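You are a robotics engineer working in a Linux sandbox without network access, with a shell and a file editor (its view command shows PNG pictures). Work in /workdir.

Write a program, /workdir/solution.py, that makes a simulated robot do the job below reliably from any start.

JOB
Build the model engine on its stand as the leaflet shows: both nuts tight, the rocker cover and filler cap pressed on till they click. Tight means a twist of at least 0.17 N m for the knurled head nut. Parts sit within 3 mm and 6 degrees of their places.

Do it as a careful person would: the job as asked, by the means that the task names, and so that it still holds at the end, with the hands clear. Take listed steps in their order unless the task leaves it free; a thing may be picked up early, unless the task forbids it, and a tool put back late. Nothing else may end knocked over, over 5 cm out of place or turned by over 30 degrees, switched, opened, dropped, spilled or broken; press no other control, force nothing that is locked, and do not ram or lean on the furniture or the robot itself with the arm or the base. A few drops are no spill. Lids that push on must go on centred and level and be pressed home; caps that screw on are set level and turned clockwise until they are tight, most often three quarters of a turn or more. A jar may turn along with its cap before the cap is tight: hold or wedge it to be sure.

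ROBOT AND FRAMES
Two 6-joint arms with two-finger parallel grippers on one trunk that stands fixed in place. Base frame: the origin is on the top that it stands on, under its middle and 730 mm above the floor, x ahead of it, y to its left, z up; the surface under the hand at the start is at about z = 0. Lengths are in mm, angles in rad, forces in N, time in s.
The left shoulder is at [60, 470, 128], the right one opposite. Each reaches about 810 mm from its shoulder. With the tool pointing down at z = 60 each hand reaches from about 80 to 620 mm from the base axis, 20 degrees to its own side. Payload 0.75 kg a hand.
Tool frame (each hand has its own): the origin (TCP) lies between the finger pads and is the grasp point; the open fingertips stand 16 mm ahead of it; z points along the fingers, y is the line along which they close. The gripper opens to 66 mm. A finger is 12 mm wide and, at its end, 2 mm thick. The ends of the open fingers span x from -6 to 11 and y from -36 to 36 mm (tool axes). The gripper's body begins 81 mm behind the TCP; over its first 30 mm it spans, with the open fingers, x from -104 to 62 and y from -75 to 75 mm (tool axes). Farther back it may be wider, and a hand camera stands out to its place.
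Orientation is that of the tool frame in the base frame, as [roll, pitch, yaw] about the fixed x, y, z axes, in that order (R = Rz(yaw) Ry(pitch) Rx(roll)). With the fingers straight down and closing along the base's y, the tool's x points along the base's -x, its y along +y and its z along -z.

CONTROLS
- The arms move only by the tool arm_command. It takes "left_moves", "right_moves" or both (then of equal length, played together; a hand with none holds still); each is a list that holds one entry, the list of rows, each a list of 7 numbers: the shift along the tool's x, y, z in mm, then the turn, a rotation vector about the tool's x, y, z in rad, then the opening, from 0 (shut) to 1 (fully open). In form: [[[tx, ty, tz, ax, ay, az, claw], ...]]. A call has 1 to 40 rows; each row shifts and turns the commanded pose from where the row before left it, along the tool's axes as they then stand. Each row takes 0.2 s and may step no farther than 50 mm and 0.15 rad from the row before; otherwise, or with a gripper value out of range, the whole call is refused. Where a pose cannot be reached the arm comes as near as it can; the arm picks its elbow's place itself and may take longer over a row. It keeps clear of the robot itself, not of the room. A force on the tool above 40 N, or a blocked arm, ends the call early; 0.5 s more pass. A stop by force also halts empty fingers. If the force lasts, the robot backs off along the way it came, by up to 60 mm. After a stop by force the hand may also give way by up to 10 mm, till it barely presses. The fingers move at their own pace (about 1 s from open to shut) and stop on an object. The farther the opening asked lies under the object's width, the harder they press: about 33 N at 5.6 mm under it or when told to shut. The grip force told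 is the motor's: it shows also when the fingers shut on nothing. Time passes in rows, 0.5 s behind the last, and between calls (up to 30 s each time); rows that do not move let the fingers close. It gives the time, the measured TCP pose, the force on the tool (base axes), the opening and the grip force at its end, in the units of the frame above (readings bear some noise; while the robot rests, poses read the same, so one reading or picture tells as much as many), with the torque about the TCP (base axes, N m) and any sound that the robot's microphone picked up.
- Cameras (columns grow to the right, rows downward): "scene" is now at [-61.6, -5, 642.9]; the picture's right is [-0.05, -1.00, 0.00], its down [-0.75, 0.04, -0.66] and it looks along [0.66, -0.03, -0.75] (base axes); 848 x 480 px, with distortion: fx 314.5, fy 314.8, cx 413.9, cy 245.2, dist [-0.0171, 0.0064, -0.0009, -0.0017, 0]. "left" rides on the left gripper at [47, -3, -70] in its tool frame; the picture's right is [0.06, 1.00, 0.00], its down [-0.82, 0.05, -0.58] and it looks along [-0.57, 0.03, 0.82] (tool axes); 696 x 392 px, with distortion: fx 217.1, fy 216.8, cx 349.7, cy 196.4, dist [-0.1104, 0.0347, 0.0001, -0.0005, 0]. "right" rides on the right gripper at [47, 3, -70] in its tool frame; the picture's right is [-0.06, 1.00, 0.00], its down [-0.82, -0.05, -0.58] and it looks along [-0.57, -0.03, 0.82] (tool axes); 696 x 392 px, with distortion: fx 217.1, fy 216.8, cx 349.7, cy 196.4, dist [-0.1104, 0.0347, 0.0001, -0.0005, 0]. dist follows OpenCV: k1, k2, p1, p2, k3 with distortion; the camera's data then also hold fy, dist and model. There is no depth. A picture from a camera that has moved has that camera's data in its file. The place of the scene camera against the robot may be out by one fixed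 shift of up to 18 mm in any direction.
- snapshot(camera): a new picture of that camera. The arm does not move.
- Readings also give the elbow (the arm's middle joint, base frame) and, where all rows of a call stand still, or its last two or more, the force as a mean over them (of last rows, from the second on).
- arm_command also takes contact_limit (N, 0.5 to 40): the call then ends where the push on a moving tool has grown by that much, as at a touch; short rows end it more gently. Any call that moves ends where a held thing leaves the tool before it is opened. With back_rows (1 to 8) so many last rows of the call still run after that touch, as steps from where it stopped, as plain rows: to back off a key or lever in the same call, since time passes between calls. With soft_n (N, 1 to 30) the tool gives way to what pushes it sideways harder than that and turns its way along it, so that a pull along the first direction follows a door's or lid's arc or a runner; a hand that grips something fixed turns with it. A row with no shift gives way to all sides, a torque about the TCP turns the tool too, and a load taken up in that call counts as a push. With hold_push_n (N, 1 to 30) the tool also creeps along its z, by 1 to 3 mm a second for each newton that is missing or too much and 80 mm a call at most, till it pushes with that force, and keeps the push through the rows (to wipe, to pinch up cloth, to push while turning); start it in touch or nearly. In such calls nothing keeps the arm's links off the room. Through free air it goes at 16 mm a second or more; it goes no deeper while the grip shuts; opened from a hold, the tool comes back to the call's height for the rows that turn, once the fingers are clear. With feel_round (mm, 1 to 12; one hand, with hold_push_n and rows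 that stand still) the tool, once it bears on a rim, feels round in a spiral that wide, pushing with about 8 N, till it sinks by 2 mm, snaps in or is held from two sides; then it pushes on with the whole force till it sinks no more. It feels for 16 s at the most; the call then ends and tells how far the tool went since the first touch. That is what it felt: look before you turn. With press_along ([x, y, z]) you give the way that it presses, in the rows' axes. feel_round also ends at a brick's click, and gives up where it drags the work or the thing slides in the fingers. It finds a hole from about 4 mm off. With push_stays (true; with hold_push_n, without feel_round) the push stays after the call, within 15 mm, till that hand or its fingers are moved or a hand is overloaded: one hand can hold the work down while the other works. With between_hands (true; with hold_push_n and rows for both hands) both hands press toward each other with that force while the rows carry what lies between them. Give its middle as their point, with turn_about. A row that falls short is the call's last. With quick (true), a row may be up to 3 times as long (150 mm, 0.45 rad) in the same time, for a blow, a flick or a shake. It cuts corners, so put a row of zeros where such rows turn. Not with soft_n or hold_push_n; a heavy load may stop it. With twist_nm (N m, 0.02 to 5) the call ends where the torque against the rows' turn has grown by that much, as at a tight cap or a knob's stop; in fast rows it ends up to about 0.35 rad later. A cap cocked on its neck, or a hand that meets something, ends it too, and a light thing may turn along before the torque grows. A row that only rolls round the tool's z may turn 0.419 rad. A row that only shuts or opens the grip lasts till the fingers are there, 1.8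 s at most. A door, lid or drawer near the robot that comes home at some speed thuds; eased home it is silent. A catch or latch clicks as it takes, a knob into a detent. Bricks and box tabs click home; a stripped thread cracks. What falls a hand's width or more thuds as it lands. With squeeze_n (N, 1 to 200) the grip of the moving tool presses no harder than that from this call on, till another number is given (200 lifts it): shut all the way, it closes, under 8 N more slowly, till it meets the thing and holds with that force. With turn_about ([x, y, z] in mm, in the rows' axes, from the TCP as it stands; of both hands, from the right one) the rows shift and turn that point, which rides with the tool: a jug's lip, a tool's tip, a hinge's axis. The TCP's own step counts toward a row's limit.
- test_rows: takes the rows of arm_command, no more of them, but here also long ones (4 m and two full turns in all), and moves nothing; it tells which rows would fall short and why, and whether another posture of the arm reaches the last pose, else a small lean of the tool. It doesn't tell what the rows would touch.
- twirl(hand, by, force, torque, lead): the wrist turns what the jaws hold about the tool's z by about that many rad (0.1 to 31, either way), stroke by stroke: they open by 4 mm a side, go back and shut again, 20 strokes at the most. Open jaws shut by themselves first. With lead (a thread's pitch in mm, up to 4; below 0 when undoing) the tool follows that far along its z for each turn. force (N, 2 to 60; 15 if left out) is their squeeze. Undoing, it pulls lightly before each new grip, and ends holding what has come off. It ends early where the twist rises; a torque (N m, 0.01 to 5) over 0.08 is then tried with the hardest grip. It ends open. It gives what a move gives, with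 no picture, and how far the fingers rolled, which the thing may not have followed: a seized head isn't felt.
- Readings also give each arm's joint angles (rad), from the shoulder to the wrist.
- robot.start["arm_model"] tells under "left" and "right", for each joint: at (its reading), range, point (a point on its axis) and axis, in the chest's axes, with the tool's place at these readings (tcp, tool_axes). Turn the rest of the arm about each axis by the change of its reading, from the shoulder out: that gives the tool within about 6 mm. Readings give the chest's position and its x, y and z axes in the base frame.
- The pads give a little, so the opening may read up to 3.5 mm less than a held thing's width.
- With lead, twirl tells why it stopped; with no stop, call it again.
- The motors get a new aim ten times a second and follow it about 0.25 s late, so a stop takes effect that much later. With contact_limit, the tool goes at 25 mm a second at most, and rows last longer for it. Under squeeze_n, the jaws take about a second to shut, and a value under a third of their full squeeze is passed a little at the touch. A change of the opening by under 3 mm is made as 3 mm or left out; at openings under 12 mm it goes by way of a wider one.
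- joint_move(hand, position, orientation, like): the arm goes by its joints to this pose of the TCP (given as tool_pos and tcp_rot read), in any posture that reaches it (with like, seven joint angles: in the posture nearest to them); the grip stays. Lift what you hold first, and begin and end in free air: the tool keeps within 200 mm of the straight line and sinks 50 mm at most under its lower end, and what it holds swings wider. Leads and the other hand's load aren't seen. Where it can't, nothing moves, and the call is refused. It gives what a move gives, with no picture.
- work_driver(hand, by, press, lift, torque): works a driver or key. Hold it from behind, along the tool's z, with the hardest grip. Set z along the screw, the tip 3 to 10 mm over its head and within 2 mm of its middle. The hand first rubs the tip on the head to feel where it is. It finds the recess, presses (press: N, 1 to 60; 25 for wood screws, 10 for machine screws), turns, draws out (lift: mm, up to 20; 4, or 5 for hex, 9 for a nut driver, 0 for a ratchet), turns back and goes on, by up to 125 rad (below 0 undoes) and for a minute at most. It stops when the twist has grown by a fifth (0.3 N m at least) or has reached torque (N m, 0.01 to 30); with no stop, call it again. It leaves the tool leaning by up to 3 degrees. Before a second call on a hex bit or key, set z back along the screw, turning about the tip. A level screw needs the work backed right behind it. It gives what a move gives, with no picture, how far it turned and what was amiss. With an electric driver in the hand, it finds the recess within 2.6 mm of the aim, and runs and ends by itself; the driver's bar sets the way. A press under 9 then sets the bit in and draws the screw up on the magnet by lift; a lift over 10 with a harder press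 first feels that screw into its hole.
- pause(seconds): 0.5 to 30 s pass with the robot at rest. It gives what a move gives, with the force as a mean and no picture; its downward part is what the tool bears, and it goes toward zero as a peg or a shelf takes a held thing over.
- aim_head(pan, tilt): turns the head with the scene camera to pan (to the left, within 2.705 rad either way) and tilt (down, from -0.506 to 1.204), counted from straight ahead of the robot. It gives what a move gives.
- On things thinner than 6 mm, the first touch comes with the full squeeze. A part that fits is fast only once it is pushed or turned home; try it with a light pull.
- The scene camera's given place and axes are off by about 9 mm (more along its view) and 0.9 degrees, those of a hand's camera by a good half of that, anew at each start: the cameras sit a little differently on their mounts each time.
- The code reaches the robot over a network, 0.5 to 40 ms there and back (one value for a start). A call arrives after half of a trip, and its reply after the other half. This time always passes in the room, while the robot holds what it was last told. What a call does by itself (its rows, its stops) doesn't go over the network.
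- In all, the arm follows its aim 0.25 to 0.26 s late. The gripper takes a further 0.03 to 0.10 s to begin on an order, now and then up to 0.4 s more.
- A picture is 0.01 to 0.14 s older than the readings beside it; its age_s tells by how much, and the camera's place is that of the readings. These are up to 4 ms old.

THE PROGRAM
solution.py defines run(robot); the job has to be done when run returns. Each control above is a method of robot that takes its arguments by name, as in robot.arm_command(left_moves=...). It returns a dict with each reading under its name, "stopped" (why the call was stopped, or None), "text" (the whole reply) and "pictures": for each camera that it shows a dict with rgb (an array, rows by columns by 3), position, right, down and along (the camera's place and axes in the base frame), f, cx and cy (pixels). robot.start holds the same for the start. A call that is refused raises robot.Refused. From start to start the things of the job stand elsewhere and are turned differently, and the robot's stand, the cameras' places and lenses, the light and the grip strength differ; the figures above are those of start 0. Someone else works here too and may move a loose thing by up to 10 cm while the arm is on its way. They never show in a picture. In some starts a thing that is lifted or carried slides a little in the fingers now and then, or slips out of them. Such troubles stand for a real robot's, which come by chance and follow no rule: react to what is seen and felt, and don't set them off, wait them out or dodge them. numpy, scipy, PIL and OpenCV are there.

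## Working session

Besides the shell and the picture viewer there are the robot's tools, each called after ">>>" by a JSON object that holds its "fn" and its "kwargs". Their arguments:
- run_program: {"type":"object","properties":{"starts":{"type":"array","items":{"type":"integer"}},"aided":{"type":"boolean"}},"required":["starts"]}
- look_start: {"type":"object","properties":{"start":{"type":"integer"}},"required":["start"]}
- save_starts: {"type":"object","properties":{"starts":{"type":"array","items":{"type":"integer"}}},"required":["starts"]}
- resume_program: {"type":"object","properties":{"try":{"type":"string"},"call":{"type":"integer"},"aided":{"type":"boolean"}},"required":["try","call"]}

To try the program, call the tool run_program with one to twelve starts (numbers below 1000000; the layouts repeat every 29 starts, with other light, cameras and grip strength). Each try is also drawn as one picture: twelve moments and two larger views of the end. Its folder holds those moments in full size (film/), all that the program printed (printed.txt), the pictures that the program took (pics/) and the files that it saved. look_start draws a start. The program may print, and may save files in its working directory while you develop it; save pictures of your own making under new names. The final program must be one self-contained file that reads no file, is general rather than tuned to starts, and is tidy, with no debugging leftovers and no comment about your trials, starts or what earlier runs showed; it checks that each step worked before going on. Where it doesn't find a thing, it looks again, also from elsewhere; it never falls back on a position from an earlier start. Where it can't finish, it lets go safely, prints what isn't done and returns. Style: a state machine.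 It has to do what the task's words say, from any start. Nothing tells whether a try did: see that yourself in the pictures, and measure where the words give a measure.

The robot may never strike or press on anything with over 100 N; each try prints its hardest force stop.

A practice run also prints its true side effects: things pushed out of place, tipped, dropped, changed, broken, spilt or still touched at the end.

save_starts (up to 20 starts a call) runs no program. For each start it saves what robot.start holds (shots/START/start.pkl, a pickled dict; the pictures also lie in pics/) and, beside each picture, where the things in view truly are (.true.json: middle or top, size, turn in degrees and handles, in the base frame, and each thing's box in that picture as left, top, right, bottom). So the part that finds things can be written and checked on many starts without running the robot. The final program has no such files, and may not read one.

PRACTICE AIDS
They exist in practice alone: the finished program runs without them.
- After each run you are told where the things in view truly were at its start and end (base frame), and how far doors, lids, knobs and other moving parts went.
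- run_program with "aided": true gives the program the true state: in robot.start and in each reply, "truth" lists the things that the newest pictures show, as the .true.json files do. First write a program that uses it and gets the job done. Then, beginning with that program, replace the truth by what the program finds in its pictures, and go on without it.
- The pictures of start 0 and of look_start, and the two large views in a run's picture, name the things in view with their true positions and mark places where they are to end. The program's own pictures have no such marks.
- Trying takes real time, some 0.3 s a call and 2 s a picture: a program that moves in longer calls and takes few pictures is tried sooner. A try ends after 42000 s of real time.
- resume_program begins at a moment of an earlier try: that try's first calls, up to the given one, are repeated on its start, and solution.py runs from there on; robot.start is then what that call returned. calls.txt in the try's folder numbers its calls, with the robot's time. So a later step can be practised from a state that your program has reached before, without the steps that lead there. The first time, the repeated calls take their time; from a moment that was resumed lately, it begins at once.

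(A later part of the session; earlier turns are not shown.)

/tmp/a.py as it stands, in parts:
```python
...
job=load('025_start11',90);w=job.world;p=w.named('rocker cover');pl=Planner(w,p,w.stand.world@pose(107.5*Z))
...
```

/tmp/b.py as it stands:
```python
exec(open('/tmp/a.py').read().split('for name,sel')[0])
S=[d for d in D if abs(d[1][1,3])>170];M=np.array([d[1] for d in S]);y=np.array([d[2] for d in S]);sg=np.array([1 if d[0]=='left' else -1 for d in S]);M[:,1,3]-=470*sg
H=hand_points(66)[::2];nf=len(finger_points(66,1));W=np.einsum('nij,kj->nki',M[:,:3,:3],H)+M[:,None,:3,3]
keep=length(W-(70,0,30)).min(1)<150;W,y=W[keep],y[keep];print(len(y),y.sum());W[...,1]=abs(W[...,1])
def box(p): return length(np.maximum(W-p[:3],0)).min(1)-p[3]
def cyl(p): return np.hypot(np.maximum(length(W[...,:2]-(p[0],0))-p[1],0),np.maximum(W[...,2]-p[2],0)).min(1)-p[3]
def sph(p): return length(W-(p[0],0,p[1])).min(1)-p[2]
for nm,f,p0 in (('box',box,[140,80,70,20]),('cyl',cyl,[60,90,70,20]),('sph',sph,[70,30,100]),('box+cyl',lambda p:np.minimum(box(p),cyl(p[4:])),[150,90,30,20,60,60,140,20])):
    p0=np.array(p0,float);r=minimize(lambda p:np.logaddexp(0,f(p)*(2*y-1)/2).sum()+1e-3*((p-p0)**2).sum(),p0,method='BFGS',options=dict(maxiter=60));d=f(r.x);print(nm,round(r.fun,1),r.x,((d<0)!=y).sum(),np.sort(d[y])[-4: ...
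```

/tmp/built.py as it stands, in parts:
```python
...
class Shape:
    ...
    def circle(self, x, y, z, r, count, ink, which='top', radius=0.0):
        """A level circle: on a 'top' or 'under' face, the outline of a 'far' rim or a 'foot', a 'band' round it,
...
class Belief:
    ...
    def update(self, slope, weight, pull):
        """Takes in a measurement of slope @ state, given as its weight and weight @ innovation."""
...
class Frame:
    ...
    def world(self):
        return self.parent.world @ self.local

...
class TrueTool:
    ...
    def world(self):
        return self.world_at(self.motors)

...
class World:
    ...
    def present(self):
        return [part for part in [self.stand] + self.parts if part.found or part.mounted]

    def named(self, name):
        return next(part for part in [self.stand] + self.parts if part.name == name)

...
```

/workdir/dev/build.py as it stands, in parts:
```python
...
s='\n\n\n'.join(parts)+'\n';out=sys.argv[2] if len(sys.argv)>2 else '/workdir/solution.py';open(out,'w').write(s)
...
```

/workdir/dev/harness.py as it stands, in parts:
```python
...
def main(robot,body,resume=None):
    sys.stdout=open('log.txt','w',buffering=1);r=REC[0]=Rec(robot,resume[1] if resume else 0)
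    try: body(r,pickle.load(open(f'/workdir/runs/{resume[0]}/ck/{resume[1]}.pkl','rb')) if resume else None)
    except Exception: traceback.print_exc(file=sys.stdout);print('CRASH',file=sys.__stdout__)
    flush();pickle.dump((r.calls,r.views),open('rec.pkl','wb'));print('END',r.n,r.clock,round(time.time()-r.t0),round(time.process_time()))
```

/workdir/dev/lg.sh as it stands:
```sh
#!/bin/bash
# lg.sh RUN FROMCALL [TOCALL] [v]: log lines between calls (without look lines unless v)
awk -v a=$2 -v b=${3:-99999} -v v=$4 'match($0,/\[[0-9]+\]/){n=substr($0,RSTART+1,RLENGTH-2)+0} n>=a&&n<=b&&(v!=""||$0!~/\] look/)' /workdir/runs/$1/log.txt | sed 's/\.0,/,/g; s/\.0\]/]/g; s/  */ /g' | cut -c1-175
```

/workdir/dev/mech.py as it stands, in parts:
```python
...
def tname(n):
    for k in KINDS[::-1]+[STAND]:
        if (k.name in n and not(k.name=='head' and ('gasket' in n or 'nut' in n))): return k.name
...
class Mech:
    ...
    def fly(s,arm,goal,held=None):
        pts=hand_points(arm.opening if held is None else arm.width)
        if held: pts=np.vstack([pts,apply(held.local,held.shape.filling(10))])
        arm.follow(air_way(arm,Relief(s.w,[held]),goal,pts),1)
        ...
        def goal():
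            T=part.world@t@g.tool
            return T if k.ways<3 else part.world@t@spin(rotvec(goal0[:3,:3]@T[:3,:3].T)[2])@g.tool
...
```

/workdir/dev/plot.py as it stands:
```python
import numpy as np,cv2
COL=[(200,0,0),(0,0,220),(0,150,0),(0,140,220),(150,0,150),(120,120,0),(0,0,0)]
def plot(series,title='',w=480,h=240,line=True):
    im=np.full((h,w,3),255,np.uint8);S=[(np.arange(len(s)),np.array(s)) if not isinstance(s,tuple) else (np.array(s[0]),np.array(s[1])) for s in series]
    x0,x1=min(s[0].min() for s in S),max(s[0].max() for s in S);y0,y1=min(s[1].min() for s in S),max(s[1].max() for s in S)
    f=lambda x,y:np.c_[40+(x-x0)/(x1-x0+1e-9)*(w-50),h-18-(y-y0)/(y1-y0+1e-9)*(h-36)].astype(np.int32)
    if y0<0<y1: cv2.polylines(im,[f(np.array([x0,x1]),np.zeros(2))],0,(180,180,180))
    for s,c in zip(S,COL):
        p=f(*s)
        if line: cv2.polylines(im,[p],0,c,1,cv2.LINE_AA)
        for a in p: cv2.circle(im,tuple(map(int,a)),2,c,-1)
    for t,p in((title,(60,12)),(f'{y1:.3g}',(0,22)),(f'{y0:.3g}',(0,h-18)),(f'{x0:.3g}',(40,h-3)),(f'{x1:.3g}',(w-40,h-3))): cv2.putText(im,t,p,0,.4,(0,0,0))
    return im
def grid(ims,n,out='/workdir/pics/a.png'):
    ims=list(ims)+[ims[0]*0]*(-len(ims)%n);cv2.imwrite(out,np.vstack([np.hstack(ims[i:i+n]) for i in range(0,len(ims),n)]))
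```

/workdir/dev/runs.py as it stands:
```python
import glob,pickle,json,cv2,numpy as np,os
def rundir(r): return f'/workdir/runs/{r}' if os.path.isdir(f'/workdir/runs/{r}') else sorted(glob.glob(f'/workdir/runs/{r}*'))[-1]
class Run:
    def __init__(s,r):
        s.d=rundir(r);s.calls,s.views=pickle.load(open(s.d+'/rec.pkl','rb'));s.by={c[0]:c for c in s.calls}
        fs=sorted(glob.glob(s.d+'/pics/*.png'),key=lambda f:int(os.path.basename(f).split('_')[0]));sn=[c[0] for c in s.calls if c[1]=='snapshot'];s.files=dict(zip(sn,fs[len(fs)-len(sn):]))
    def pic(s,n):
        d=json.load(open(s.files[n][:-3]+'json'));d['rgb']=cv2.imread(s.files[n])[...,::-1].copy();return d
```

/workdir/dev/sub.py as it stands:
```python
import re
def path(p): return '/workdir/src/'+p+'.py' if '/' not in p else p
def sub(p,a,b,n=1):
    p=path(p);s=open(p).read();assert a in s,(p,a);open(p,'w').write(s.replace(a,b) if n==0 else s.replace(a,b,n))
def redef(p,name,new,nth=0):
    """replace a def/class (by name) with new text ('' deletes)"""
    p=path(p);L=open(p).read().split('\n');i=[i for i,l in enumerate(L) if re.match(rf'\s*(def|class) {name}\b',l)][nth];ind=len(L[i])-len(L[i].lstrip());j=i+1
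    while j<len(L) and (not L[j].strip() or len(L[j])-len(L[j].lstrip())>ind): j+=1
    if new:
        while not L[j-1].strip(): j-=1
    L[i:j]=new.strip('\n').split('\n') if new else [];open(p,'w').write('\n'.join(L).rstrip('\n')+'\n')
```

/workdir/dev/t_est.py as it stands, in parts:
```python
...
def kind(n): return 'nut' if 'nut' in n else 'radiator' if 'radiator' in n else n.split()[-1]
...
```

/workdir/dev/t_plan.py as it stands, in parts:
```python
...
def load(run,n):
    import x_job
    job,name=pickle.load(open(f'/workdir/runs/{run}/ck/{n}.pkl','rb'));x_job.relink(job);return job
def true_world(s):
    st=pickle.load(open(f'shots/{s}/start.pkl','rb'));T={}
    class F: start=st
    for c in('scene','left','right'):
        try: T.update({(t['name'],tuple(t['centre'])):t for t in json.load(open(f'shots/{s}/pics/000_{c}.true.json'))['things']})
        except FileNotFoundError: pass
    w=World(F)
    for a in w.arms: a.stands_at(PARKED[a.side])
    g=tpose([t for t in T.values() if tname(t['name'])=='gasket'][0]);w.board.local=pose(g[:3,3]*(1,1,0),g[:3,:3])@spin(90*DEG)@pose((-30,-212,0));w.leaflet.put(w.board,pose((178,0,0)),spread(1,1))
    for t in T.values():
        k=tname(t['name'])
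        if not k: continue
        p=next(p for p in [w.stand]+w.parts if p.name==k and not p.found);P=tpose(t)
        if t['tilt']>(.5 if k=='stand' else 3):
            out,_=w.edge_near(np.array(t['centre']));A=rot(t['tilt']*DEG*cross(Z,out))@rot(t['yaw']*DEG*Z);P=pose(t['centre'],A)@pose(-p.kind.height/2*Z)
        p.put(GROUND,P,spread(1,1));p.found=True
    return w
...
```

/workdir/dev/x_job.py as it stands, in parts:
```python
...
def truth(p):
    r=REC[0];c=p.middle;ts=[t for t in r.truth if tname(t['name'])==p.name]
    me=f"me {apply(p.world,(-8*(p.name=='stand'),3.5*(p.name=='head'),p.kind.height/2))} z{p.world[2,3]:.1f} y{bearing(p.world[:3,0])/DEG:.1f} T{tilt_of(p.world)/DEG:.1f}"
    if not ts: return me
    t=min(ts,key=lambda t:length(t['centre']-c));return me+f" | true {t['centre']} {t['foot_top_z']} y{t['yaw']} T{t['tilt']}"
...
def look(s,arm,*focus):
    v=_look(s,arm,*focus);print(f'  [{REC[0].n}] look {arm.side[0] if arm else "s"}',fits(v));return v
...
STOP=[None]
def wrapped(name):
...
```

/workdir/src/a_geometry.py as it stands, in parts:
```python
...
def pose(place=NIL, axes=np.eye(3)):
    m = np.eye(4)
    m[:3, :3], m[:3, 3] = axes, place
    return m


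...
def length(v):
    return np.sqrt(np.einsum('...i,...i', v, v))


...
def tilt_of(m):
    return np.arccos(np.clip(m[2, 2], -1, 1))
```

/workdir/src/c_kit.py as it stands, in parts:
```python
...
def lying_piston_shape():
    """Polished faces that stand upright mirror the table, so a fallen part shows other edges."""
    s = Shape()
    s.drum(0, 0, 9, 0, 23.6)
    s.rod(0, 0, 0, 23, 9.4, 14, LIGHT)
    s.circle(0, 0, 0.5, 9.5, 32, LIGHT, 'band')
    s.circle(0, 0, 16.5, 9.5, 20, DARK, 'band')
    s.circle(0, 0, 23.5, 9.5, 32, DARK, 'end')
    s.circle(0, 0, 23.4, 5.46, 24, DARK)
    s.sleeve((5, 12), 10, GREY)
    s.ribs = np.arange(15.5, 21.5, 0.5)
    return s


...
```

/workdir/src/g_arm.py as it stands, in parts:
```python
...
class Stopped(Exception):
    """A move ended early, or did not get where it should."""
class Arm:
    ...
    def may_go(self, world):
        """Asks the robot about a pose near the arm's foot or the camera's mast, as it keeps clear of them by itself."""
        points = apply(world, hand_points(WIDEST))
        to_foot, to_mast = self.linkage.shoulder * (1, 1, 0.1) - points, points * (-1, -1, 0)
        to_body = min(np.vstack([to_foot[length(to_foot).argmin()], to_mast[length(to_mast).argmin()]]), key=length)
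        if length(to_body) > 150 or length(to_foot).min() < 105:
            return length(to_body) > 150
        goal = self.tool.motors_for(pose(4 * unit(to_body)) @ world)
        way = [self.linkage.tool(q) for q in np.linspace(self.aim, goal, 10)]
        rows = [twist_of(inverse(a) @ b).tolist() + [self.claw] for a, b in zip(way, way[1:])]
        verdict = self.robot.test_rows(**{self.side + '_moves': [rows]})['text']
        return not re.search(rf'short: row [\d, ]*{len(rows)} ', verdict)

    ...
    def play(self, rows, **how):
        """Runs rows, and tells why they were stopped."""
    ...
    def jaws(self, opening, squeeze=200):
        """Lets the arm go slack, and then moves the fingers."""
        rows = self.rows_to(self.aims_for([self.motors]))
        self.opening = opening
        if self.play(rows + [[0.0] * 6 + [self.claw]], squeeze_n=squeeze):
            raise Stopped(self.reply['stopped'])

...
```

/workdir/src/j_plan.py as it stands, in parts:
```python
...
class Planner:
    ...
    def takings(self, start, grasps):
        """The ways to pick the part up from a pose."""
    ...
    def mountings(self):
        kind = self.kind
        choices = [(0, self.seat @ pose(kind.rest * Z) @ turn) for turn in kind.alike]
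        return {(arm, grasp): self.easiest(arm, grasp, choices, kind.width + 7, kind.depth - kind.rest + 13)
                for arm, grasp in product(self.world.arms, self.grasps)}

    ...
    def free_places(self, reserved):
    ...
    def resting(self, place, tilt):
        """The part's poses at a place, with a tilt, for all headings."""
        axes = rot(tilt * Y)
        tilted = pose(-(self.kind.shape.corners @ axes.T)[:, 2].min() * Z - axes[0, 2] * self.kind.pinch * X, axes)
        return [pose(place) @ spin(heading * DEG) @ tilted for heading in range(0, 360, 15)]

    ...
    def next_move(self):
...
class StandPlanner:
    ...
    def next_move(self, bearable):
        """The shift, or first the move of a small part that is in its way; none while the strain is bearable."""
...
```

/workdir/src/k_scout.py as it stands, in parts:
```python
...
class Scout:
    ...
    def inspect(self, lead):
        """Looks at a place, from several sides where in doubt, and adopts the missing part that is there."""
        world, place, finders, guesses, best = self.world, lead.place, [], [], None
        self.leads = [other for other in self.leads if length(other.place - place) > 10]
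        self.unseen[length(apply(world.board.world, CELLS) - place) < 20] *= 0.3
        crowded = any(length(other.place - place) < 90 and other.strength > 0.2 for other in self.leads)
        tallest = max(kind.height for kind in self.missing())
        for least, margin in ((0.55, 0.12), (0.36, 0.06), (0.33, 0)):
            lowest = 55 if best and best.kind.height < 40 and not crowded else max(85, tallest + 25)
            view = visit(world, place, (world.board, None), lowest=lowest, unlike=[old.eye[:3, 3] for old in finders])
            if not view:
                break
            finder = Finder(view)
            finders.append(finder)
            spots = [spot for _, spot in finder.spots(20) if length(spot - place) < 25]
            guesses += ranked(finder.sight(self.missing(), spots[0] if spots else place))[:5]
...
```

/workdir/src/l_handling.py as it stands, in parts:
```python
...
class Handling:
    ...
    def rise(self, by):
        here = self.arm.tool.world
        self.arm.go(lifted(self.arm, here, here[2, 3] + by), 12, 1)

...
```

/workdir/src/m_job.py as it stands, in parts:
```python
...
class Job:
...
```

```bash
cd /workdir && python3 - <<'E'
import sys;sys.path[:0]=['dev']
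from sub import *
sub('c_kit','''    s.rod(0, 0, 0, 23, 9.4, 14, LIGHT)
    s.circle(0, 0, 0.5, 9.5, 32, LIGHT, 'band')
    s.circle(0, 0, 16.5, 9.5, 20, DARK, 'band')
    s.circle(0, 0, 23.5, 9.5, 32, DARK, 'end')
    s.circle(0, 0, 23.4, 5.46, 24, DARK)
''','''    s.rod(0, 0, 0, 16, 9.6, 10, LIGHT)
    for z, count, ink in ((0.5, 32, LIGHT), (16.2, 20, DARK), (21.5, 20, LIGHT)):
        s.circle(0, 0, z, 9.5, count, ink, 'band')
    s.circle(0, 0, 23.5, 9.5, 32, DARK, 'end')
    s.circle(0, 0, 24.1, 5.46, 24, DARK)
''')
sub('k_scout','(0.33, 0))','(0.31, 0))')
E
cat > dev/x_topple.py <<'E'
from x_job import *
import x_job
TODO=['exhaust stack','piston','oil filter','nut','filler cap','exhaust stack','piston','air cleaner','exhaust stack']
def choose(s):
    w=s.world;s.setbacks=0;s.moves+=1;S={'stand':w.stand.world};s.topple=False
    if s.moves>40: return s.finish
    for k in KINDS:
        S[k.name]=S[k.host]@pose(k.seats[0])
        for p in w.present():
            if p.kind is k and tilt_of(p.world)>7*DEG:
                n=Planner(w,p,S[k.name]).next_move()
                if n.arm: s.handling=Handling(w,n,(0,0,0));return s.pick
                print('NO MOVE',k.name)
    if not TODO: return s.finish
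    p=w.named(TODO.pop(0))
    if not p.found: print('NOT FOUND',p.name);return s.choose
    P=Planner(w,p);m=P.set_down(list(P.takings(p.world,P.grasps)),[(length(q-p.middle)/300,pose(4*Z)@g) for q in P.free_places(()) for g in P.resting(q,60*DEG)])
    if not m.arm: print('NO TOPPLE',p.name);return s.choose
    s.handling=Handling(w,m,(0,0,0));s.topple=True;return s.pick
_sd=Job.set_down
def set_down(s):
    if not s.topple: return _sd(s)
    h=s.handling;fly(s.world,h.arm,pose(10*Z)@h.move.goal@h.move.grasp.tool);h.arm.opening=h.kind.width+8;h.arm.play([[0.]*6+[h.arm.claw]]);h.rise(45);h.arm.jaws(0);s.world.look(h.arm);print('DROPPED',truth(h.part));raise Stopped('injected drop')
Job.choose=choose;wrapped('choose');Job.set_down=set_down
Job.MOST_PLACES=14
E
cat > solution.py <<'E'
import sys,os; sys.path[:0]=['/workdir/dev']
import harness,x_job
x_job.STOP[0]=lambda job,name: job.setbacks>=3
def run(robot):
    if os.getcwd().endswith('112'): import x_topple
    harness.main(robot,x_job.body)
E
OMP_NUM_THREADS=1 python3 dev/t_plan.py 26; python3 dev/build.py final /tmp/b.py
```

```text
26
lines 2661 unused [] long []
```

>>> {"fn": "run_program", "kwargs": {"starts": [107,112,116,108], "aided": true}}

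```text
start 107: the program ran to its end; ended at 1108 s after 1020 calls; force stops 0; side effects: none; picture: runs/032_start107/film.png
truly, at the start (base frame, mm): engine display stand middle [379.0, -39.0, 70.0], turned 56.0 degrees; model engine block middle [477.0, 165.0, 30.0], turned -90.0 degrees; model piston middle [259.0, 175.0, 21.0], turned 180.0 degrees; model piston middle [540.0, 221.0, 12.0], turned -175.0 degrees; model piston middle [203.0, -25.0, 21.0], turned 168.0 degrees; model piston middle [266.0, 331.0, 21.0], turned 100.0 degrees; model head gasket middle [392.0, 165.0, 19.0], turned -90.0 degrees; model cylinder head middle [461.0, -252.0, 28.0], turned -90.0 degrees; model air cleaner middle [441.0, -407.0, 18.0], turned -77.0 degrees; model exhaust stack middle [171.0, -297.0, 9.0], turned -92.0 degrees; model radiator core middle [452.0, 283.0, 54.0], turned -90.0 degrees; model oil filter middle [416.0, 320.0, 26.0], turned 92.0 degrees; knurled head nut middle [366.0, -405.0, 16.0], turned 72.0 degrees; knurled head nut middle [353.0, -277.0, 16.0], turned 120.0 degrees; model rocker cover middle [291.0, -324.0, 21.0], turned -89.0 degrees; model filler cap middle [214.0, -62.0, 16.0], turned 36.0 degrees
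truly, at the end (base frame, mm): engine display stand middle [344.0, -29.0, 70.0], turned 68.0 degrees; model engine block middle [347.0, -21.0, 74.0], turned 68.0 degrees; model head gasket middle [346.0, -22.0, 96.0], turned -112.0 degrees; model cylinder head middle [343.0, -20.0, 116.0], turned 68.0 degrees; model air cleaner middle [305.0, -5.0, 134.0], turned -98.0 degrees; model exhaust stack middle [392.0, -10.0, 143.0], turned -130.0 degrees; model radiator core middle [310.0, -112.0, 70.0], turned -112.0 degrees; model oil filter middle [366.0, -85.0, 42.0], turned 56.0 degrees; knurled head nut middle [368.0, 30.0, 124.0], turned 83.0 degrees; knurled head nut middle [325.0, -73.0, 124.0], turned 157.0 degrees; model rocker cover middle [346.0, -22.0, 129.0], turned -112.0 degrees; model filler cap middle [346.0, -22.0, 141.0], turned 167.0 degrees; silicone tub middle [647.0, 443.0, 50.0], turned -76.0 degrees; yellow resin bottle middle [677.0, -477.0, 63.0], turned -98.0 degrees; engine project board middle [362.0, -47.0, 12.0], turned -90.0 degrees; teal resin bottle middle [647.0, -572.0, 63.0], turned -118.0 degrees
LEFT []

start 112: the program ran to its end; ended at 637 s after 604 calls; force stops 0; side effects: none; picture: runs/032_start112/film.png
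truly, at the start (base frame, mm): engine display stand middle [349.0, -21.0, 70.0], turned -91.0 degrees; model engine block middle [470.0, 180.0, 30.0], turned -91.0 degrees; model piston middle [269.0, 207.0, 21.0], turned -42.0 degrees; model piston middle [243.0, 38.0, 21.0], turned -80.0 degrees; model piston middle [235.0, -3.0, 21.0], turned 83.0 degrees; model piston middle [244.0, 80.0, 21.0], turned 17.0 degrees; model head gasket middle [385.0, 182.0, 19.0], turned -91.0 degrees; model cylinder head middle [443.0, -237.0, 28.0], turned -91.0 degrees; model air cleaner middle [301.0, -319.0, 18.0], turned -41.0 degrees; model exhaust stack middle [430.0, -329.0, 39.0], turned -24.0 degrees; model radiator core middle [448.0, 298.0, 54.0], turned -91.0 degrees; model oil filter middle [333.0, 334.0, 26.0], turned -57.0 degrees; knurled head nut middle [299.0, -444.0, 7.0], turned 114.0 degrees; knurled head nut middle [243.0, -346.0, 16.0], turned 168.0 degrees; model rocker cover middle [222.0, -68.0, 21.0], turned 163.0 degrees; model filler cap middle [309.0, -374.0, 16.0], turned -176.0 degrees
truly, at the end (base frame, mm): engine display stand middle [349.0, -21.0, 70.0], turned -91.0 degrees; model engine block middle [470.0, 180.0, 30.0], turned -91.0 degrees; model piston middle [275.0, 174.0, 21.0], turned -103.0 degrees; model piston middle [243.0, 38.0, 21.0], turned -80.0 degrees; model piston middle [235.0, -3.0, 21.0], turned 83.0 degrees; model piston middle [244.0, 80.0, 21.0], turned 17.0 degrees; model head gasket middle [385.0, 182.0, 19.0], turned -91.0 degrees; model cylinder head middle [443.0, -237.0, 28.0], turned -91.0 degrees; model air cleaner middle [284.0, -311.0, 18.0], turned -41.0 degrees; model exhaust stack middle [449.0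, -361.0, 39.0], turned 133.0 degrees; model radiator core middle [448.0, 298.0, 54.0], turned -91.0 degrees; model oil filter middle [347.0, 303.0, 26.0], turned -72.0 degrees; knurled head nut middle [299.0, -444.0, 7.0], turned 114.0 degrees; knurled head nut middle [214.0, -361.0, 16.0], turned -61.0 degrees; model rocker cover middle [222.0, -68.0, 21.0], turned 163.0 degrees; model filler cap middle [264.0, -207.0, 16.0], turned 105.0 degrees
LEFT ['radiator', 'oil filter', 'block', 'piston', 'piston', 'piston', 'piston', 'gasket', 'head', 'nut', 'nut', 'rocker cover', 'filler cap', 'exhaust stack', 'air cleaner'] injected drop

start 116: the program ran to its end; ended at 1179 s after 1203 calls; force stops 0; side effects: none; picture: runs/032_start116/film.png
truly, at the start (base frame, mm): engine display stand middle [251.0, -35.0, 70.0], turned 23.0 degrees; model engine block middle [455.0, 153.0, 30.0], turned -90.0 degrees; model piston middle [228.0, 156.0, 21.0], turned -90.0 degrees; model piston middle [249.0, 97.0, 21.0], turned 94.0 degrees; model piston middle [537.0, 340.0, 12.0], turned -63.0 degrees; model piston middle [295.0, 154.0, 21.0], turned 113.0 degrees; model head gasket middle [370.0, 153.0, 19.0], turned -90.0 degrees; model cylinder head middle [439.0, -264.0, 28.0], turned -90.0 degrees; model air cleaner middle [488.0, -399.0, 18.0], turned -121.0 degrees; model exhaust stack middle [334.0, -250.0, 39.0], turned -57.0 degrees; model radiator core middle [430.0, 271.0, 54.0], turned -90.0 degrees; model oil filter middle [199.0, 209.0, 26.0], turned 88.0 degrees; knurled head nut middle [214.0, -359.0, 16.0], turned 41.0 degrees; knurled head nut middle [317.0, -192.0, 16.0], turned -154.0 degrees; model rocker cover middle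 [300.0, -396.0, 21.0], turned 31.0 degrees; model filler cap middle [253.0, -299.0, 16.0], turned 89.0 degrees
truly, at the end (base frame, mm): engine display stand middle [254.0, -43.0, 70.0], turned 20.0 degrees; model engine block middle [262.0, -40.0, 74.0], turned 20.0 degrees; model head gasket middle [262.0, -39.0, 96.0], turned -160.0 degrees; model cylinder head middle [261.0, -37.0, 116.0], turned 20.0 degrees; model air cleaner middle [488.0, -399.0, 18.0], turned -121.0 degrees; model exhaust stack middle [334.0, -250.0, 39.0], turned -57.0 degrees; model radiator core middle [171.0, -73.0, 70.0], turned 20.0 degrees; model oil filter middle [227.0, -97.0, 42.0], turned -99.0 degrees; knurled head nut middle [209.0, -59.0, 124.0], turned 69.0 degrees; knurled head nut middle [314.0, -21.0, 124.0], turned -176.0 degrees; model rocker cover middle [262.0, -41.0, 129.0], turned 20.0 degrees; model filler cap middle [253.0, -299.0, 16.0], turned 89.0 degrees; engine leaflet middle [622.0, 70.0, 133.0], turned -91.0 degrees; silicone tub middle [647.0, 443.0, 50.0], turned -76.0 degrees; engine project board middle [340.0, -59.0, 12.0], turned -90.0 degrees; primer can middle [667.0, 623.0, 79.0], turned -105.0 degrees
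LEFT ['filler cap', 'exhaust stack', 'air cleaner'] the filler cap is out of reach

start 108: the program ran to its end; ended at 1260 s after 1256 calls; force stops 0; side effects: none; picture: runs/032_start108/film.png
truly, at the start (base frame, mm): engine display stand middle [362.0, -35.0, 70.0], turned 53.0 degrees; model engine block middle [477.0, 165.0, 30.0], turned -90.0 degrees; model piston middle [295.0, 194.0, 21.0], turned 15.0 degrees; model piston middle [330.0, 316.0, 21.0], turned -111.0 degrees; model piston middle [242.0, 214.0, 21.0], turned -127.0 degrees; model piston middle [317.0, 238.0, 21.0], turned 104.0 degrees; model head gasket middle [392.0, 165.0, 19.0], turned -90.0 degrees; model cylinder head middle [461.0, -252.0, 28.0], turned -90.0 degrees; model air cleaner middle [508.0, -354.0, 18.0], turned 170.0 degrees; model exhaust stack middle [282.0, -368.0, 39.0], turned -84.0 degrees; model radiator core middle [452.0, 283.0, 54.0], turned -90.0 degrees; model oil filter middle [203.0, 2.0, 26.0], turned 72.0 degrees; knurled head nut middle [222.0, -366.0, 16.0], turned 96.0 degrees; knurled head nut middle [343.0, -404.0, 16.0], turned 133.0 degrees; model rocker cover middle [475.0, -440.0, 19.0], turned -92.0 degrees; model filler cap middle [382.0, -318.0, 16.0], turned -62.0 degrees
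truly, at the end (base frame, mm): engine display stand middle [277.0, -4.0, 70.0], turned 56.0 degrees; model engine block middle [281.0, 3.0, 74.0], turned -124.0 degrees; model head gasket middle [281.0, 3.0, 96.0], turned -124.0 degrees; model cylinder head middle [278.0, 5.0, 116.0], turned 56.0 degrees; model air cleaner middle [245.0, 27.0, 134.0], turned -81.0 degrees; model exhaust stack middle [329.0, 5.0, 143.0], turned -44.0 degrees; model radiator core middle [228.0, -78.0, 70.0], turned 56.0 degrees; model oil filter middle [288.0, -64.0, 42.0], turned 57.0 degrees; knurled head nut middle [251.0, -44.0, 124.0], turned 129.0 degrees; knurled head nut middle [312.0, 49.0, 124.0], turned -168.0 degrees; model rocker cover middle [282.0, 2.0, 129.0], turned 57.0 degrees; model filler cap middle [282.0, 2.0, 141.0], turned 9.0 degrees; yellow resin bottle middle [677.0, -477.0, 63.0], turned -98.0 degrees; teal resin bottle middle [647.0, -572.0, 63.0], turned -118.0 degrees; silicone tub middle [647.0, 443.0, 50.0], turned -76.0 degrees; engine project board middle [362.0, -47.0, 12.0], turned -90.0 degrees
LEFT []
```

```bash
cd /workdir; ls runs | tail -8; dev/brief.sh 032_start116; dev/brief.sh 032_start107; dev/brief.sh 032_start108
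```

```text
029_start100
029_start101
030_start100
030_start113
032_start107
032_start108
032_start112
032_start116
++++++ SEARCH[27,t55]iii+iiii+i+iii+ii+i+iiii+i+i+ii+
[116] adiator l1.2 [0,0] a end -0.7 [0.3 -0.3] -1.7 |0.76
[168]  filter l3.4 [8,8]  SET_DOWN[179,t267]
[187]  filter r2.1 [20,20]  SEARCH[192,t285]i+
[196]  filter r2.4 [30,30] aa end 1.1 [0.1 0.7] 1.5 |0.81
[229] block l1.7 [0,0] aaa RIM1.2 a RIM1.0 aa RIM-11.9 aa RIM-0.1 aa end 0.7 [-0.5 -0.9] -0.2 |0.91
[387] piston l0.8 [0,0] aa end 15.4 [-0.2 -0.2] -0.4 |0.97
[451] piston l0.6 [0,0] aa end 15.2 [-0.1 -0.5] 0.0 |0.97
[499] piston l0.6 [0,0] aa end 15.6 [0. -0.3] -0.3 |0.96
[559] piston l2.0 [20,20] aa end 14.8 [0.2 0.] 0.3 |0.97
[600] gasket l0.9 [0,0] aaaa RIM-14.3 aaaa end 11.0 [0.5 0.9] -0.0 |0.89[0.4 0.3 1.8 -0.2 0.2 -0.1]
[675] head r0.7 [0,0] aa RIM-12.0 aaa end 0.9 [0.7 1.1] -0.1 |0.81
[818] nut r0.7 [0,0] aaa end 6.6 [0. 0.3] 1.3.,.,.,,.,.,,.,., STOP[894] the torque grew by th, T0.03,0.16,0.24,0.3] |0.74[0. 0.3 1.7 0. 0.5 0. ]
[910] nut r0.7 [0,0] a RIM-3.8 a RIM-2.3 a RIM-1.9 a RIM-0.6 a RIM2.0 aa end 7.1 [-0.3 0.4] 0.7.,,,,.,,.,,,,.,,.,.,,.,, STOP[1029] the torque grew by th,,,, T0.12,-0.05,0.29,0.29] |0.73
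[1059] r cover r0.8 [0,1] a SNAP end 0.8 [-0.1 0.2] -1.1 |0.79 !!the filler cap is out of reach RECOVER[1117,t1123] SEARCH[1117,t1123]i+ !!the filler cap is out of reach RECOVER[1157,t1143] SEARCH[1157,t1143]ii+ !!the filler cap is out of reach RECOVER[1203,t1177]
STOPPED BY TEST
Given up (the filler cap is out of reach). Not done: filler cap, exhaust stack, air cleaner
END 1203 1177.0 2873 79
++++++ SEARCH[27,t57]i+i+i+i+i+i+i+i+i+iii+
[63] adiator r5.3 [0,0]  DRAG[73,t141]
[79] adiator l2.8 [40,40] aaa end 0.8 [-1.3 -3.2] -1.2 |0.92
[140]  filter l3.0 [0,0]  SET_DOWN[151,t200]
[168]  filter r2.0 [20,20] aa end -2.7 [0.1 -1.9] 0.1 |0.7
[196] block l1.9 [20,20] aaa RIM-11.9 aaa RIM0.5 aa end 0.6 [0.5 -1.] -0.3 |0.89
[328] piston r1.2 [10,10] a end 16.5 [-0. -0.6] -0.8 |0.98
[363] piston l1.0 [10,10] a end 17.0 [-0.1 0.3] -0.6 |0.97
[397] piston l1.1 [9,10] aaaa RIM0.8 aaaa end 16.2 [0. 0.4] -0.2 |0.97
[452] piston l1.9 [20,20] aa end 16.4 [-0.5 -0.5] -0.4 |0.0 |0.99
[488] gasket l1.7 [20,20] aaa end 8.8 [-0.5 -0.5] 0.1 |0.91
[528] head r1.2 [10,10] 
[531] head r1.2 [10,10] a end 1.1 [-0.2 -0.3] -0.0 |0.7
[574] nut r0.7 [0,0] aaaa end 7.1 [0.2 -0.1] 1.0.,,,.,,.,,.,.,,.,., STOP[657] the torque grew by th, T0.12,0.16,0.27,0.29] |0.75
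[672] nut r1.8 [20,20] aaa end 7.2 [0.1 0.1] 1.1.,.,,,.,.,.,.,,.,, STOP[751] the torque grew by th,,,,, T0.15,0.23,0.24,0.28] |0.76
[771] r cover r0.9 [0,0] aaaaa SNAP end 1.2 [0.2 0.9] -0.9 |0.77
[887] ler cap r1.0 [0,0] aaa SNAP end 0.3 [-0.1 0.3] 1.4 |0.94
[941] t stack r5.6 [47,45]  SET_DOWN[952,t1032]
[959] t stack r1.5 [20,20] aaa end 0.0 [0.2 0.8] -0.0 |0.58
[990] cleaner r0.7 [0,0] aaa end 0.2 [0.2 0.] 0.0 |0.68 FINISH[1019,t1104]
The engine is built.
END 1020 1107.5 2633 61
++++++ SEARCH[27,t59]i+i+i+i+i+i+i+i+ii+iiiii+
[69] adiator r4.5 [10,10]  DRAG[78,t147]
[90] adiator l1.6 [10,10] aa end 0.2 [0.3 -0.1] -1.6 |0.48[2.6 -0.9 -1.7 -1.1 -1.3 -2.5]
[226]  filter r2.7 [20,20]  SEARCH[231,t218]i+
[297]  filter l7.6 [31,50]  SET_DOWN[308,t246]
[316]  filter r1.9 [20,20] aaaa end 0.3 [0.4 0.6] 0.4 |0.92
[348] block l0.6 [0,0] aaaa RIM-11.9 aa RIM-12.1 aaa RIM-12.6 aaa RIM-12.1 aaaa RIM0.3 aaa end 1.2 [-0.3 -1.3] -0.4 |0.86
[539] piston l0.8 [0,0] aa end 16.2 [0.6 0.4] -0.8 |0.96
[577] piston l0.5 [0,0] aa end 14.4 [0. 1.3] -0.7 |0.97
[619] piston l0.5 [0,0] aaaa end 15.3 [0.2 0.1] -0.6 |0.93
[660] piston l0.7 [0,0] aaa end 16.6 [-0.1 0.1] -1.0 |0.99
[693] gasket l0.6 [0,0] aaa RIM-17.6 aaa RIM4.6 aaa RIM-11.0 aaa end 8.2 [-0.2 0.6] 0.2 |0.88[0.2 0.1 1.8 -0. 0.1 -0.2]
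[815] head r0.7 [0,0] aa RIM-12.7 a end 0.5 [0.3 1.1] -0.2 |0.75
[912] nut r0.7 [0,0] a end 7.3 [-0.1 0.9] 1.6.,.,.,.,.,.,.,, STOP[983] the torque grew by th, T0.17,0.22,0.25,0.29] |0.73
[1002] nut r1.7 [10,10] a end 6.7 [-0.2 0.3] 0.7.,,.,.,,.,,.,.,.,, STOP[1078] the torque grew by th,, T0.17,0.2,0.25,0.25] |0.71
[1094] r cover r1.7 [0,10]  SET_DOWN[1106,t1125]
[1114] r cover r0.7 [0,0] aa SNAP end 0.1 [0.2 -0.2] -1.1 |0.84
[1152] ler cap r0.5 [0,1] aa SNAP end 1.2 [-0.6 -1.1] 1.5 |0.93
[1181] t stack r1.0 [10,10] aa end 1.0 [-0.2 0.3] -0.1 |0.65
[1227] cleaner r0.6 [0,0] aa end 0.2 [-0.3 0.4] 0.0 |0.58 FINISH[1255,t1255]
The engine is built.
END 1256 1260.2 3288 73
```

```bash
cd /workdir && grep -v "\] look" runs/032_start112/log.txt | awk '/DROPPED/{f=1} f' | grep "DROPPED\|ADOPT\|inspect\|NO\|heard\|Setback: [^i]\| move " | sed 's/  */ /g; s/\[ /[/g;s/DROPPED me.*| /DROP /;s/| true.*//;s/mounts False//;s/goal.*\]//' | cut -c1-150 | awk '/inspect/{printf "i";next}1'
```

```text
DROP true [454.0, -359.0, 18.0] [6.0, 30.0] y-34.0 T90
i ADOPT exhaust stack 0.38 True me [457. -356.3 19.8] z18.8 y54.3 T88.1 
 move exhaust stack right cost 3.7  lean [36, 52]  T0
 move piston left cost 1.8  lean [30, 30]  T60
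DROP true [274.0, 168.0, 19.0] [5.0, 33.0] y59.0 T90
i ADOPT piston 0.51 True me [270. 168.3 18.4] z18.3 y-28.9 T89.6 
 move piston left cost 4.5  lean [30, 53]  T7
 move oil filter left cost 1.8  lean [30, 30]  T60
DROP true [342.0, 300.0, 19.0] [6.0, 32.0] y12.0 T90
i ADOPT oil filter 0.78 True me [336.5 302.2 19.5] z19.1 y-76.6 T88.6 
 move oil filter left cost 4.4  lean [36, 52]  T0
 move nut right cost 1.8  lean [30, 30]  T60
DROP true [214.0, -361.0, 16.0] [9.0, 23.0] y-61.0 T0
i ADOPT nut 0.75 True me [216.3 -360.9 16. ] z9.0 y-0.0 T0.0 
 move filler cap right cost 2.1  lean [30, 30]  T60
DROP true [250.0, -276.0, 16.0] [9.0, 23.0] y177.0 T180
i ADOPT filler cap 0.71 True me [250.7 -275. 15.6] z22.6 y-179.9 T180.0 
 move filler cap right cost 9.7  lean [45, 45]  T90
 move filler cap right cost 3.7  lean [45, 45]  T0
 move exhaust stack right cost 1.8  lean [30, 30]  T60
DROP true [450.0, -354.0, 18.0] [6.0, 30.0] y-31.0 T90
i ADOPT exhaust stack 0.47 True me [453. -351.9 18.7] z18.1 y59.3 T88.7 
 move exhaust stack right cost 3.7  lean [36, 52]  T0
 move piston left cost 1.7  lean [30, 30]  T60
DROP true [274.0, 169.0, 19.0] [7.0, 31.0] y58.0 T90
i ADOPT piston 0.49 True me [270.2 169.3 18.8] z18.7 y-30.6 T89.5 
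 move piston left cost 4.7  lean [30, 53]  T7
 move air cleaner right cost 1.7  lean [30, 30]  T60
DROP true [284.0, -311.0, 18.0] [9.0, 27.0] y-41.0 T0
i ADOPT air cleaner 0.63 True me [285.6 -310.5 18. ] z9.0 y-0.0 T0.0 
 move exhaust stack right cost 1.8  lean [30, 30]  T60
DROP true [449.0, -356.0, 18.0] [6.0, 30.0] y150.0 T90
i ADOPT exhaust stack 0.43 True me [452. -353.7 19.2] z18.5 y61.3 T88.8 
 move exhaust stack right cost 3.6  lean [36, 52]  T0
```

```bash
cd /workdir && cat > /tmp/t.py <<'E'
import sys;sys.path[:0]=['/workdir/dev']
from t_plan import *
R=Run('032_start116')
import collections
print(collections.Counter(re.sub(r'\d+','N',c[3]['text'])[:260] for c in R.calls if 1085<c[0]<=1117 and c[1]=='test_rows'))
print([c[3]['text'] for c in R.calls if 1085<c[0]<=1117 and c[1]=='test_rows'][:1])
job=load('032_start116',1117);w=job.world;p=w.named('filler cap');p.found=True
P=Planner(w,p,w.named('rocker cover').world@pose((0,0,17)))
print([(m.arm.side[0],round(m.cost,1)) for m in P.takings(p.world,P.grasps)]);print([(k[0].side[0],round(v[0],1)) for k,v in P.mountings.items()])
for q in w.present(): print(q.name,q.world[:3,3],round(tilt_of(q.world)/DEG,1),end=';')
E
OMP_NUM_THREADS=1 python3 /tmp/t.py; dev/lg.sh 032_start108 380 520 | cut -c1-100 | grep -v "^==\|rim" | awk '/align/{a=$0;next} {if(a)print a;a="";print}' | head -70
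```

```text
Counter({'every row is in reach': 30, 'left hand would fall short: row N, N, N (row N: the arm would meet the other arm; short by N.N mm and N.N rad; another posture of the arm reaches the last pose)': 1, "right hand would fall short: row N (row N: the arm would meet the robot's body; short by N.N mm and N.N rad; no clear posture reaches the last pose from here; it does with the tool turned by [N.N, N.N, N.N] rad about the base axes)": 1})
['left hand would fall short: row 7, 8, 9 (row 7: the arm would meet the other arm; short by 14.0 mm and 0.017 rad; another posture of the arm reaches the last pose)']
[]
[('l', np.float64(2.2)), ('l', np.float64(0.5)), ('l', np.float64(0.2)), ('l', np.float64(0.4)), ('l', np.float64(0.2)), ('l', np.float64(0.6)), ('l', np.float64(0.2)), ('r', np.float64(0.2)), ('r', np.float64(0.2)), ('r', np.float64(0.2)), ('r', np.float64(0.3)), ('r', np.float64(0.2)), ('r', np.float64(0.6)), ('r', np.float64(0.2))]
stand [265.3 -36.7   9. ] 0.3;radiator [173.8 -70.3  25.7] 0.9;oil filter [231.5 -93.9  24.9] 0.3;block [265.5 -37.2  53.7] 0.2;piston [300.7 -24.5  71.3] 0.3;piston [253.8 -41.8  64.7] 0.3;piston [277.2 -33.2  64.8] 0.3;piston [230.8 -50.4  71.6] 0.3;gasket [266.  -36.5  96.6] 0.3;head [266.1 -37.   97.3] 0.5;nut [317.7 -17.4 117.5] 0.5;nut [212.9 -56.3 118.3] 0.6;rocker cover [266.2 -37.1 117.4] 0.5;filler cap [594.8 216.7   9.2] 88.3;exhaust stack [ 340.  -246.4    9. ] 0.0;air cleaner [ 496.3 -394.2    8.8] 0.2; align [0. 0. 0.] [-0.7 0.3 -0. ] -0.1 5.3
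 sink 5.0 F0 -> 77.5 [-1. 0.2 -0. ] [ 3.8 -8.7 0.7]
 sink 5.0 F0 -> 75.3 [-0.7 -0.1 -0. ] [ 4. -7.6 1.2]
 sink 5.0 F0 -> 70.9 [-0.5 -1. -0. ] [ 3.8 -7.7 0.8]
 sink 5.0 F0 -> 68.0 [-0. -1.6 0. ] [ 4.4 -7.1 0.7]
 sink 5.0 F0 -> 64.7 [ 0.3 -1.6 0. ] [ 2.6 -7.2 1.5]
 sink 4.2 F0 -> 64.8 [ 0.3 -1.6 0. ] [ 3.8 -6.9 2.9]
 align [ 0.2 -0.2 0. ] [0.7 0.2 0. ] 0.0 5.3
 sink 5.0 F0 -> 76.9 [ 0.7 -0.2 -0. ] [ 4.4 -9.3 1.6]
 sink 5.0 F0 -> 71.0 [ 0.6 -0.4 -0. ] [ 3.4 -7.6 0.2]
 sink 5.0 F0 -> 65.9 [ 0.6 -0.4 -0. ] [ 3.9 -9.8 0.7]
 sink 5.0 F0 -> 64.5 [ 0.8 -0.4 -0. ] [ 2.5 -7. 3.4]
 align [ 0. -0.5 0. ] [ 1. -0.3 -0. ] 0.0 6.2
 sink 5.0 F0 -> 77.1 [ 0.7 -0.2 -0. ] [ 3.8 -8.7 1.5]
 sink 5.0 F0 -> 72.3 [ 0.6 -0.4 -0. ] [ 3.4 -8.1 1.3]
 sink 5.0 F0 -> 66.8 [ 0.2 -0.7 -0. ] [ 4.4 -7.7 0.7]
 sink 5.0 F0 -> 64.7 [ 0.4 -0.7 -0. ] [ 2.8 -7.9 2.5]
 sink 4.2 F0 -> 64.5 [ 0.4 -0.7 -0. ] [ 3.1 -6.7 3.2]
 align [-0.2 -0.8 0. ] [-0.4 -0.4 -0. ] 0.2 4.5
 sink 5.0 F0 -> 77.0 [-0.8 -0.6 -0. ] [ 4.1 -7.8 1. ]
 sink 5.0 F0 -> 71.4 [-0.6 -0.8 -0. ] [ 3.6 -8.8 0.9]
 sink 5.0 F0 -> 66.2 [-0.8 -0.8 -0. ] [ 3.8 -8.6 1.4]
 sink 5.0 F0 -> 64.8 [-0.7 -0.8 -0. ] [ 3.2 -5.9 3.3]
 align [0. 1.2 0. ] [0. 1.3 0. ] 0.1 5.1
 sink 5.0 F0 -> 78.4 [-0.3 1.2 0. ] [ 3.8 -8.8 1.7]
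 sink 5.0 F0 -> 77.1 [-0. 0.6 0. ] [ 4.1 -9.6 2.3]
 align [ 0. -1.2 0. ] [ 0.4 -0.8 -0. ] 0.0 4.9
 sink 5.0 F0 -> 76.7 [ 0. -0.8 -0. ] [ 3.3 -9.6 1.3]
 sink 5.0 F0 -> 71.8 [-0. -0.4 -0. ] [ 4.3 -8.7 0.7]
 sink 5.0 F0 -> 66.7 [-0.6 0.1 0. ] [ 4.7 -9. -0.5]
 sink 5.0 F0 -> 64.9 [-0.5 0.1 0. ] [ 4.3 -8.7 1.6]
 sink 4.4 F0 -> 63.2 [-0. 0. 0.] [ 2.8 -6.6 0.5]
 sink 3.0 F0 -> 61.7 [-0. 0. 0.] [ 3.1 -7.5 0.1]
```

```bash
cd /workdir && dev/lg.sh 032_start116 28 116 | sed 's/| true.*//' | awk '/sight/{s=$0;next} /inspect/{printf "\n%s",$0;next} /ADOPT/{printf " %s %s %s %s", $2,$3,$4,$5}' | cut -c1-70 | tr '\n' ';'; echo; dev/lg.sh 032_start116 1117 1130 v | cut -c1-150;  python3 dev/ov.py 032_start116 4 1119 1121-1126 -z 0.9 -c 2
```

```text
; inspect [568.5 285.2 14. ]; inspect [528.6 274.8 14. ]; inspect [209.2 213.6 14. ] oil filter 0.73 True; inspect [557. 259.2 14. ]; inspect [585. 237.3 14. ]; inspect [567.2 221.2 14. ]; inspect [239.7 161.9 14. ] piston 0.78 True me; inspect [593.1 197.8 13.9] filler cap 0.33 True; inspect [541.6 193. 14. ]; inspect [565. 239.6 13.9]; inspect [303.8 158.5 14. ] piston 0.79 True me; inspect [569.5 193.6 13.9]; inspect [262.3 104.1 14. ] piston 0.77 True me; inspect [ 329.3 -193.2 14. ] nut 0.74 True me; inspect [ 260.3 -295.9 14. ]; inspect [ 380. -218.1 13.9]; inspect [ 366. -264.9 14. ]; inspect [ 357.5 -222.7 13.9] exhaust stack 0.53 True; inspect [ 223. -364.3 14. ] nut 0.74 True me; inspect [ 489.5 -379.2 14. ] air cleaner 0.68 True; inspect [176.1 321.7 13.9]; inspect [547.9 351. 14. ] piston 0.75 True me;
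== [1117] t=1123 real=2817 RECOVER filler cap 
== [1117] t=1123 real=2817 SEARCH filler cap 
 [1119] look s board:294,0.99,0.1 stand:151,0.89,0.4 diator:90,0.55,0.6 block:27,0.95,1.0 head:176,0.82,0.6 cover:74,0.90,0.7
 inspect [571.1 221.1 13.8]
 [1121] look l board:82,0.81,0.1
 sight [('filler cap', 90, 0.58), ('filler cap', 90, 0.46), ('filler cap', 90, 0.43), ('filler cap', 90, 0.42)]
 [1123] look l board:80,0.95,0.4
 sight [('filler cap', 90, 0.31), ('filler cap', 90, 0.26), ('filler cap', 90, 0.21), ('filler cap', 90, 0.21)]
 [1125] look l board:63,0.97,0.1
 sight [('filler cap', 90, 0.38), ('filler cap', 90, 0.21), ('filler cap', 0, 0.21), ('filler cap', 90, 0.19)]
 ADOPT filler cap 0.38 True me [598.3 208.2 8.7] z8.6 y-102.5 T88.6 | true [253, -299, 16] [9, 23] y89.0 T0
== [1125] t=1143 real=2835 CHOOSE filler cap 
Setback: the filler cap is out of reach
```

View /workdir/pics/a.png

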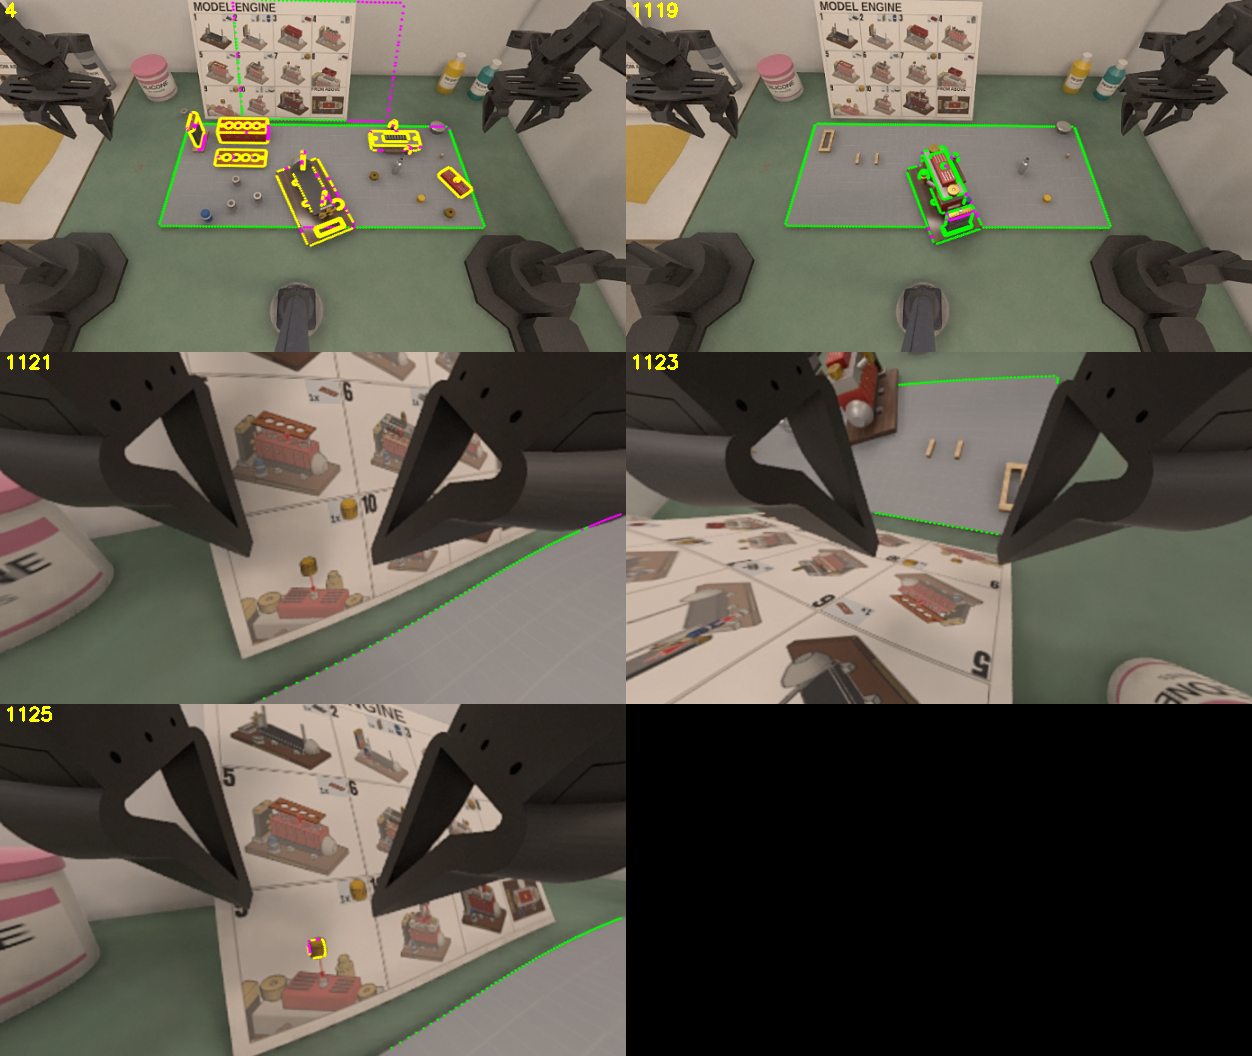

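```bash
cd /workdir && cat > /tmp/t.py <<'E'
import sys;sys.path[:0]=['/workdir/dev']
from t_plan import *
import collections
C=collections.Counter()
for s in range(29):
    T={}
    for c in('scene','left','right'):
        try: T.update({t['name']:t for t in json.load(open(f'shots/{s}/pics/000_{c}.true.json'))['things']})
        except FileNotFoundError: pass
    C.update(k for k in T if not tname(k))
print(C)
ims=[]
for s in range(29):
    im=cv2.imread(f'shots/{s}/pics/000_scene.png')[60:330,150:750];im=cv2.resize(im,None,fx=.42,fy=.42,interpolation=cv2.INTER_AREA);cv2.putText(im,str(s),(3,105),0,.5,(0,255,255));ims.append(im)
grid(ims,5)
E
OMP_NUM_THREADS=1 python3 /tmp/t.py
```

```text
Counter({'engine project board': 3})
```

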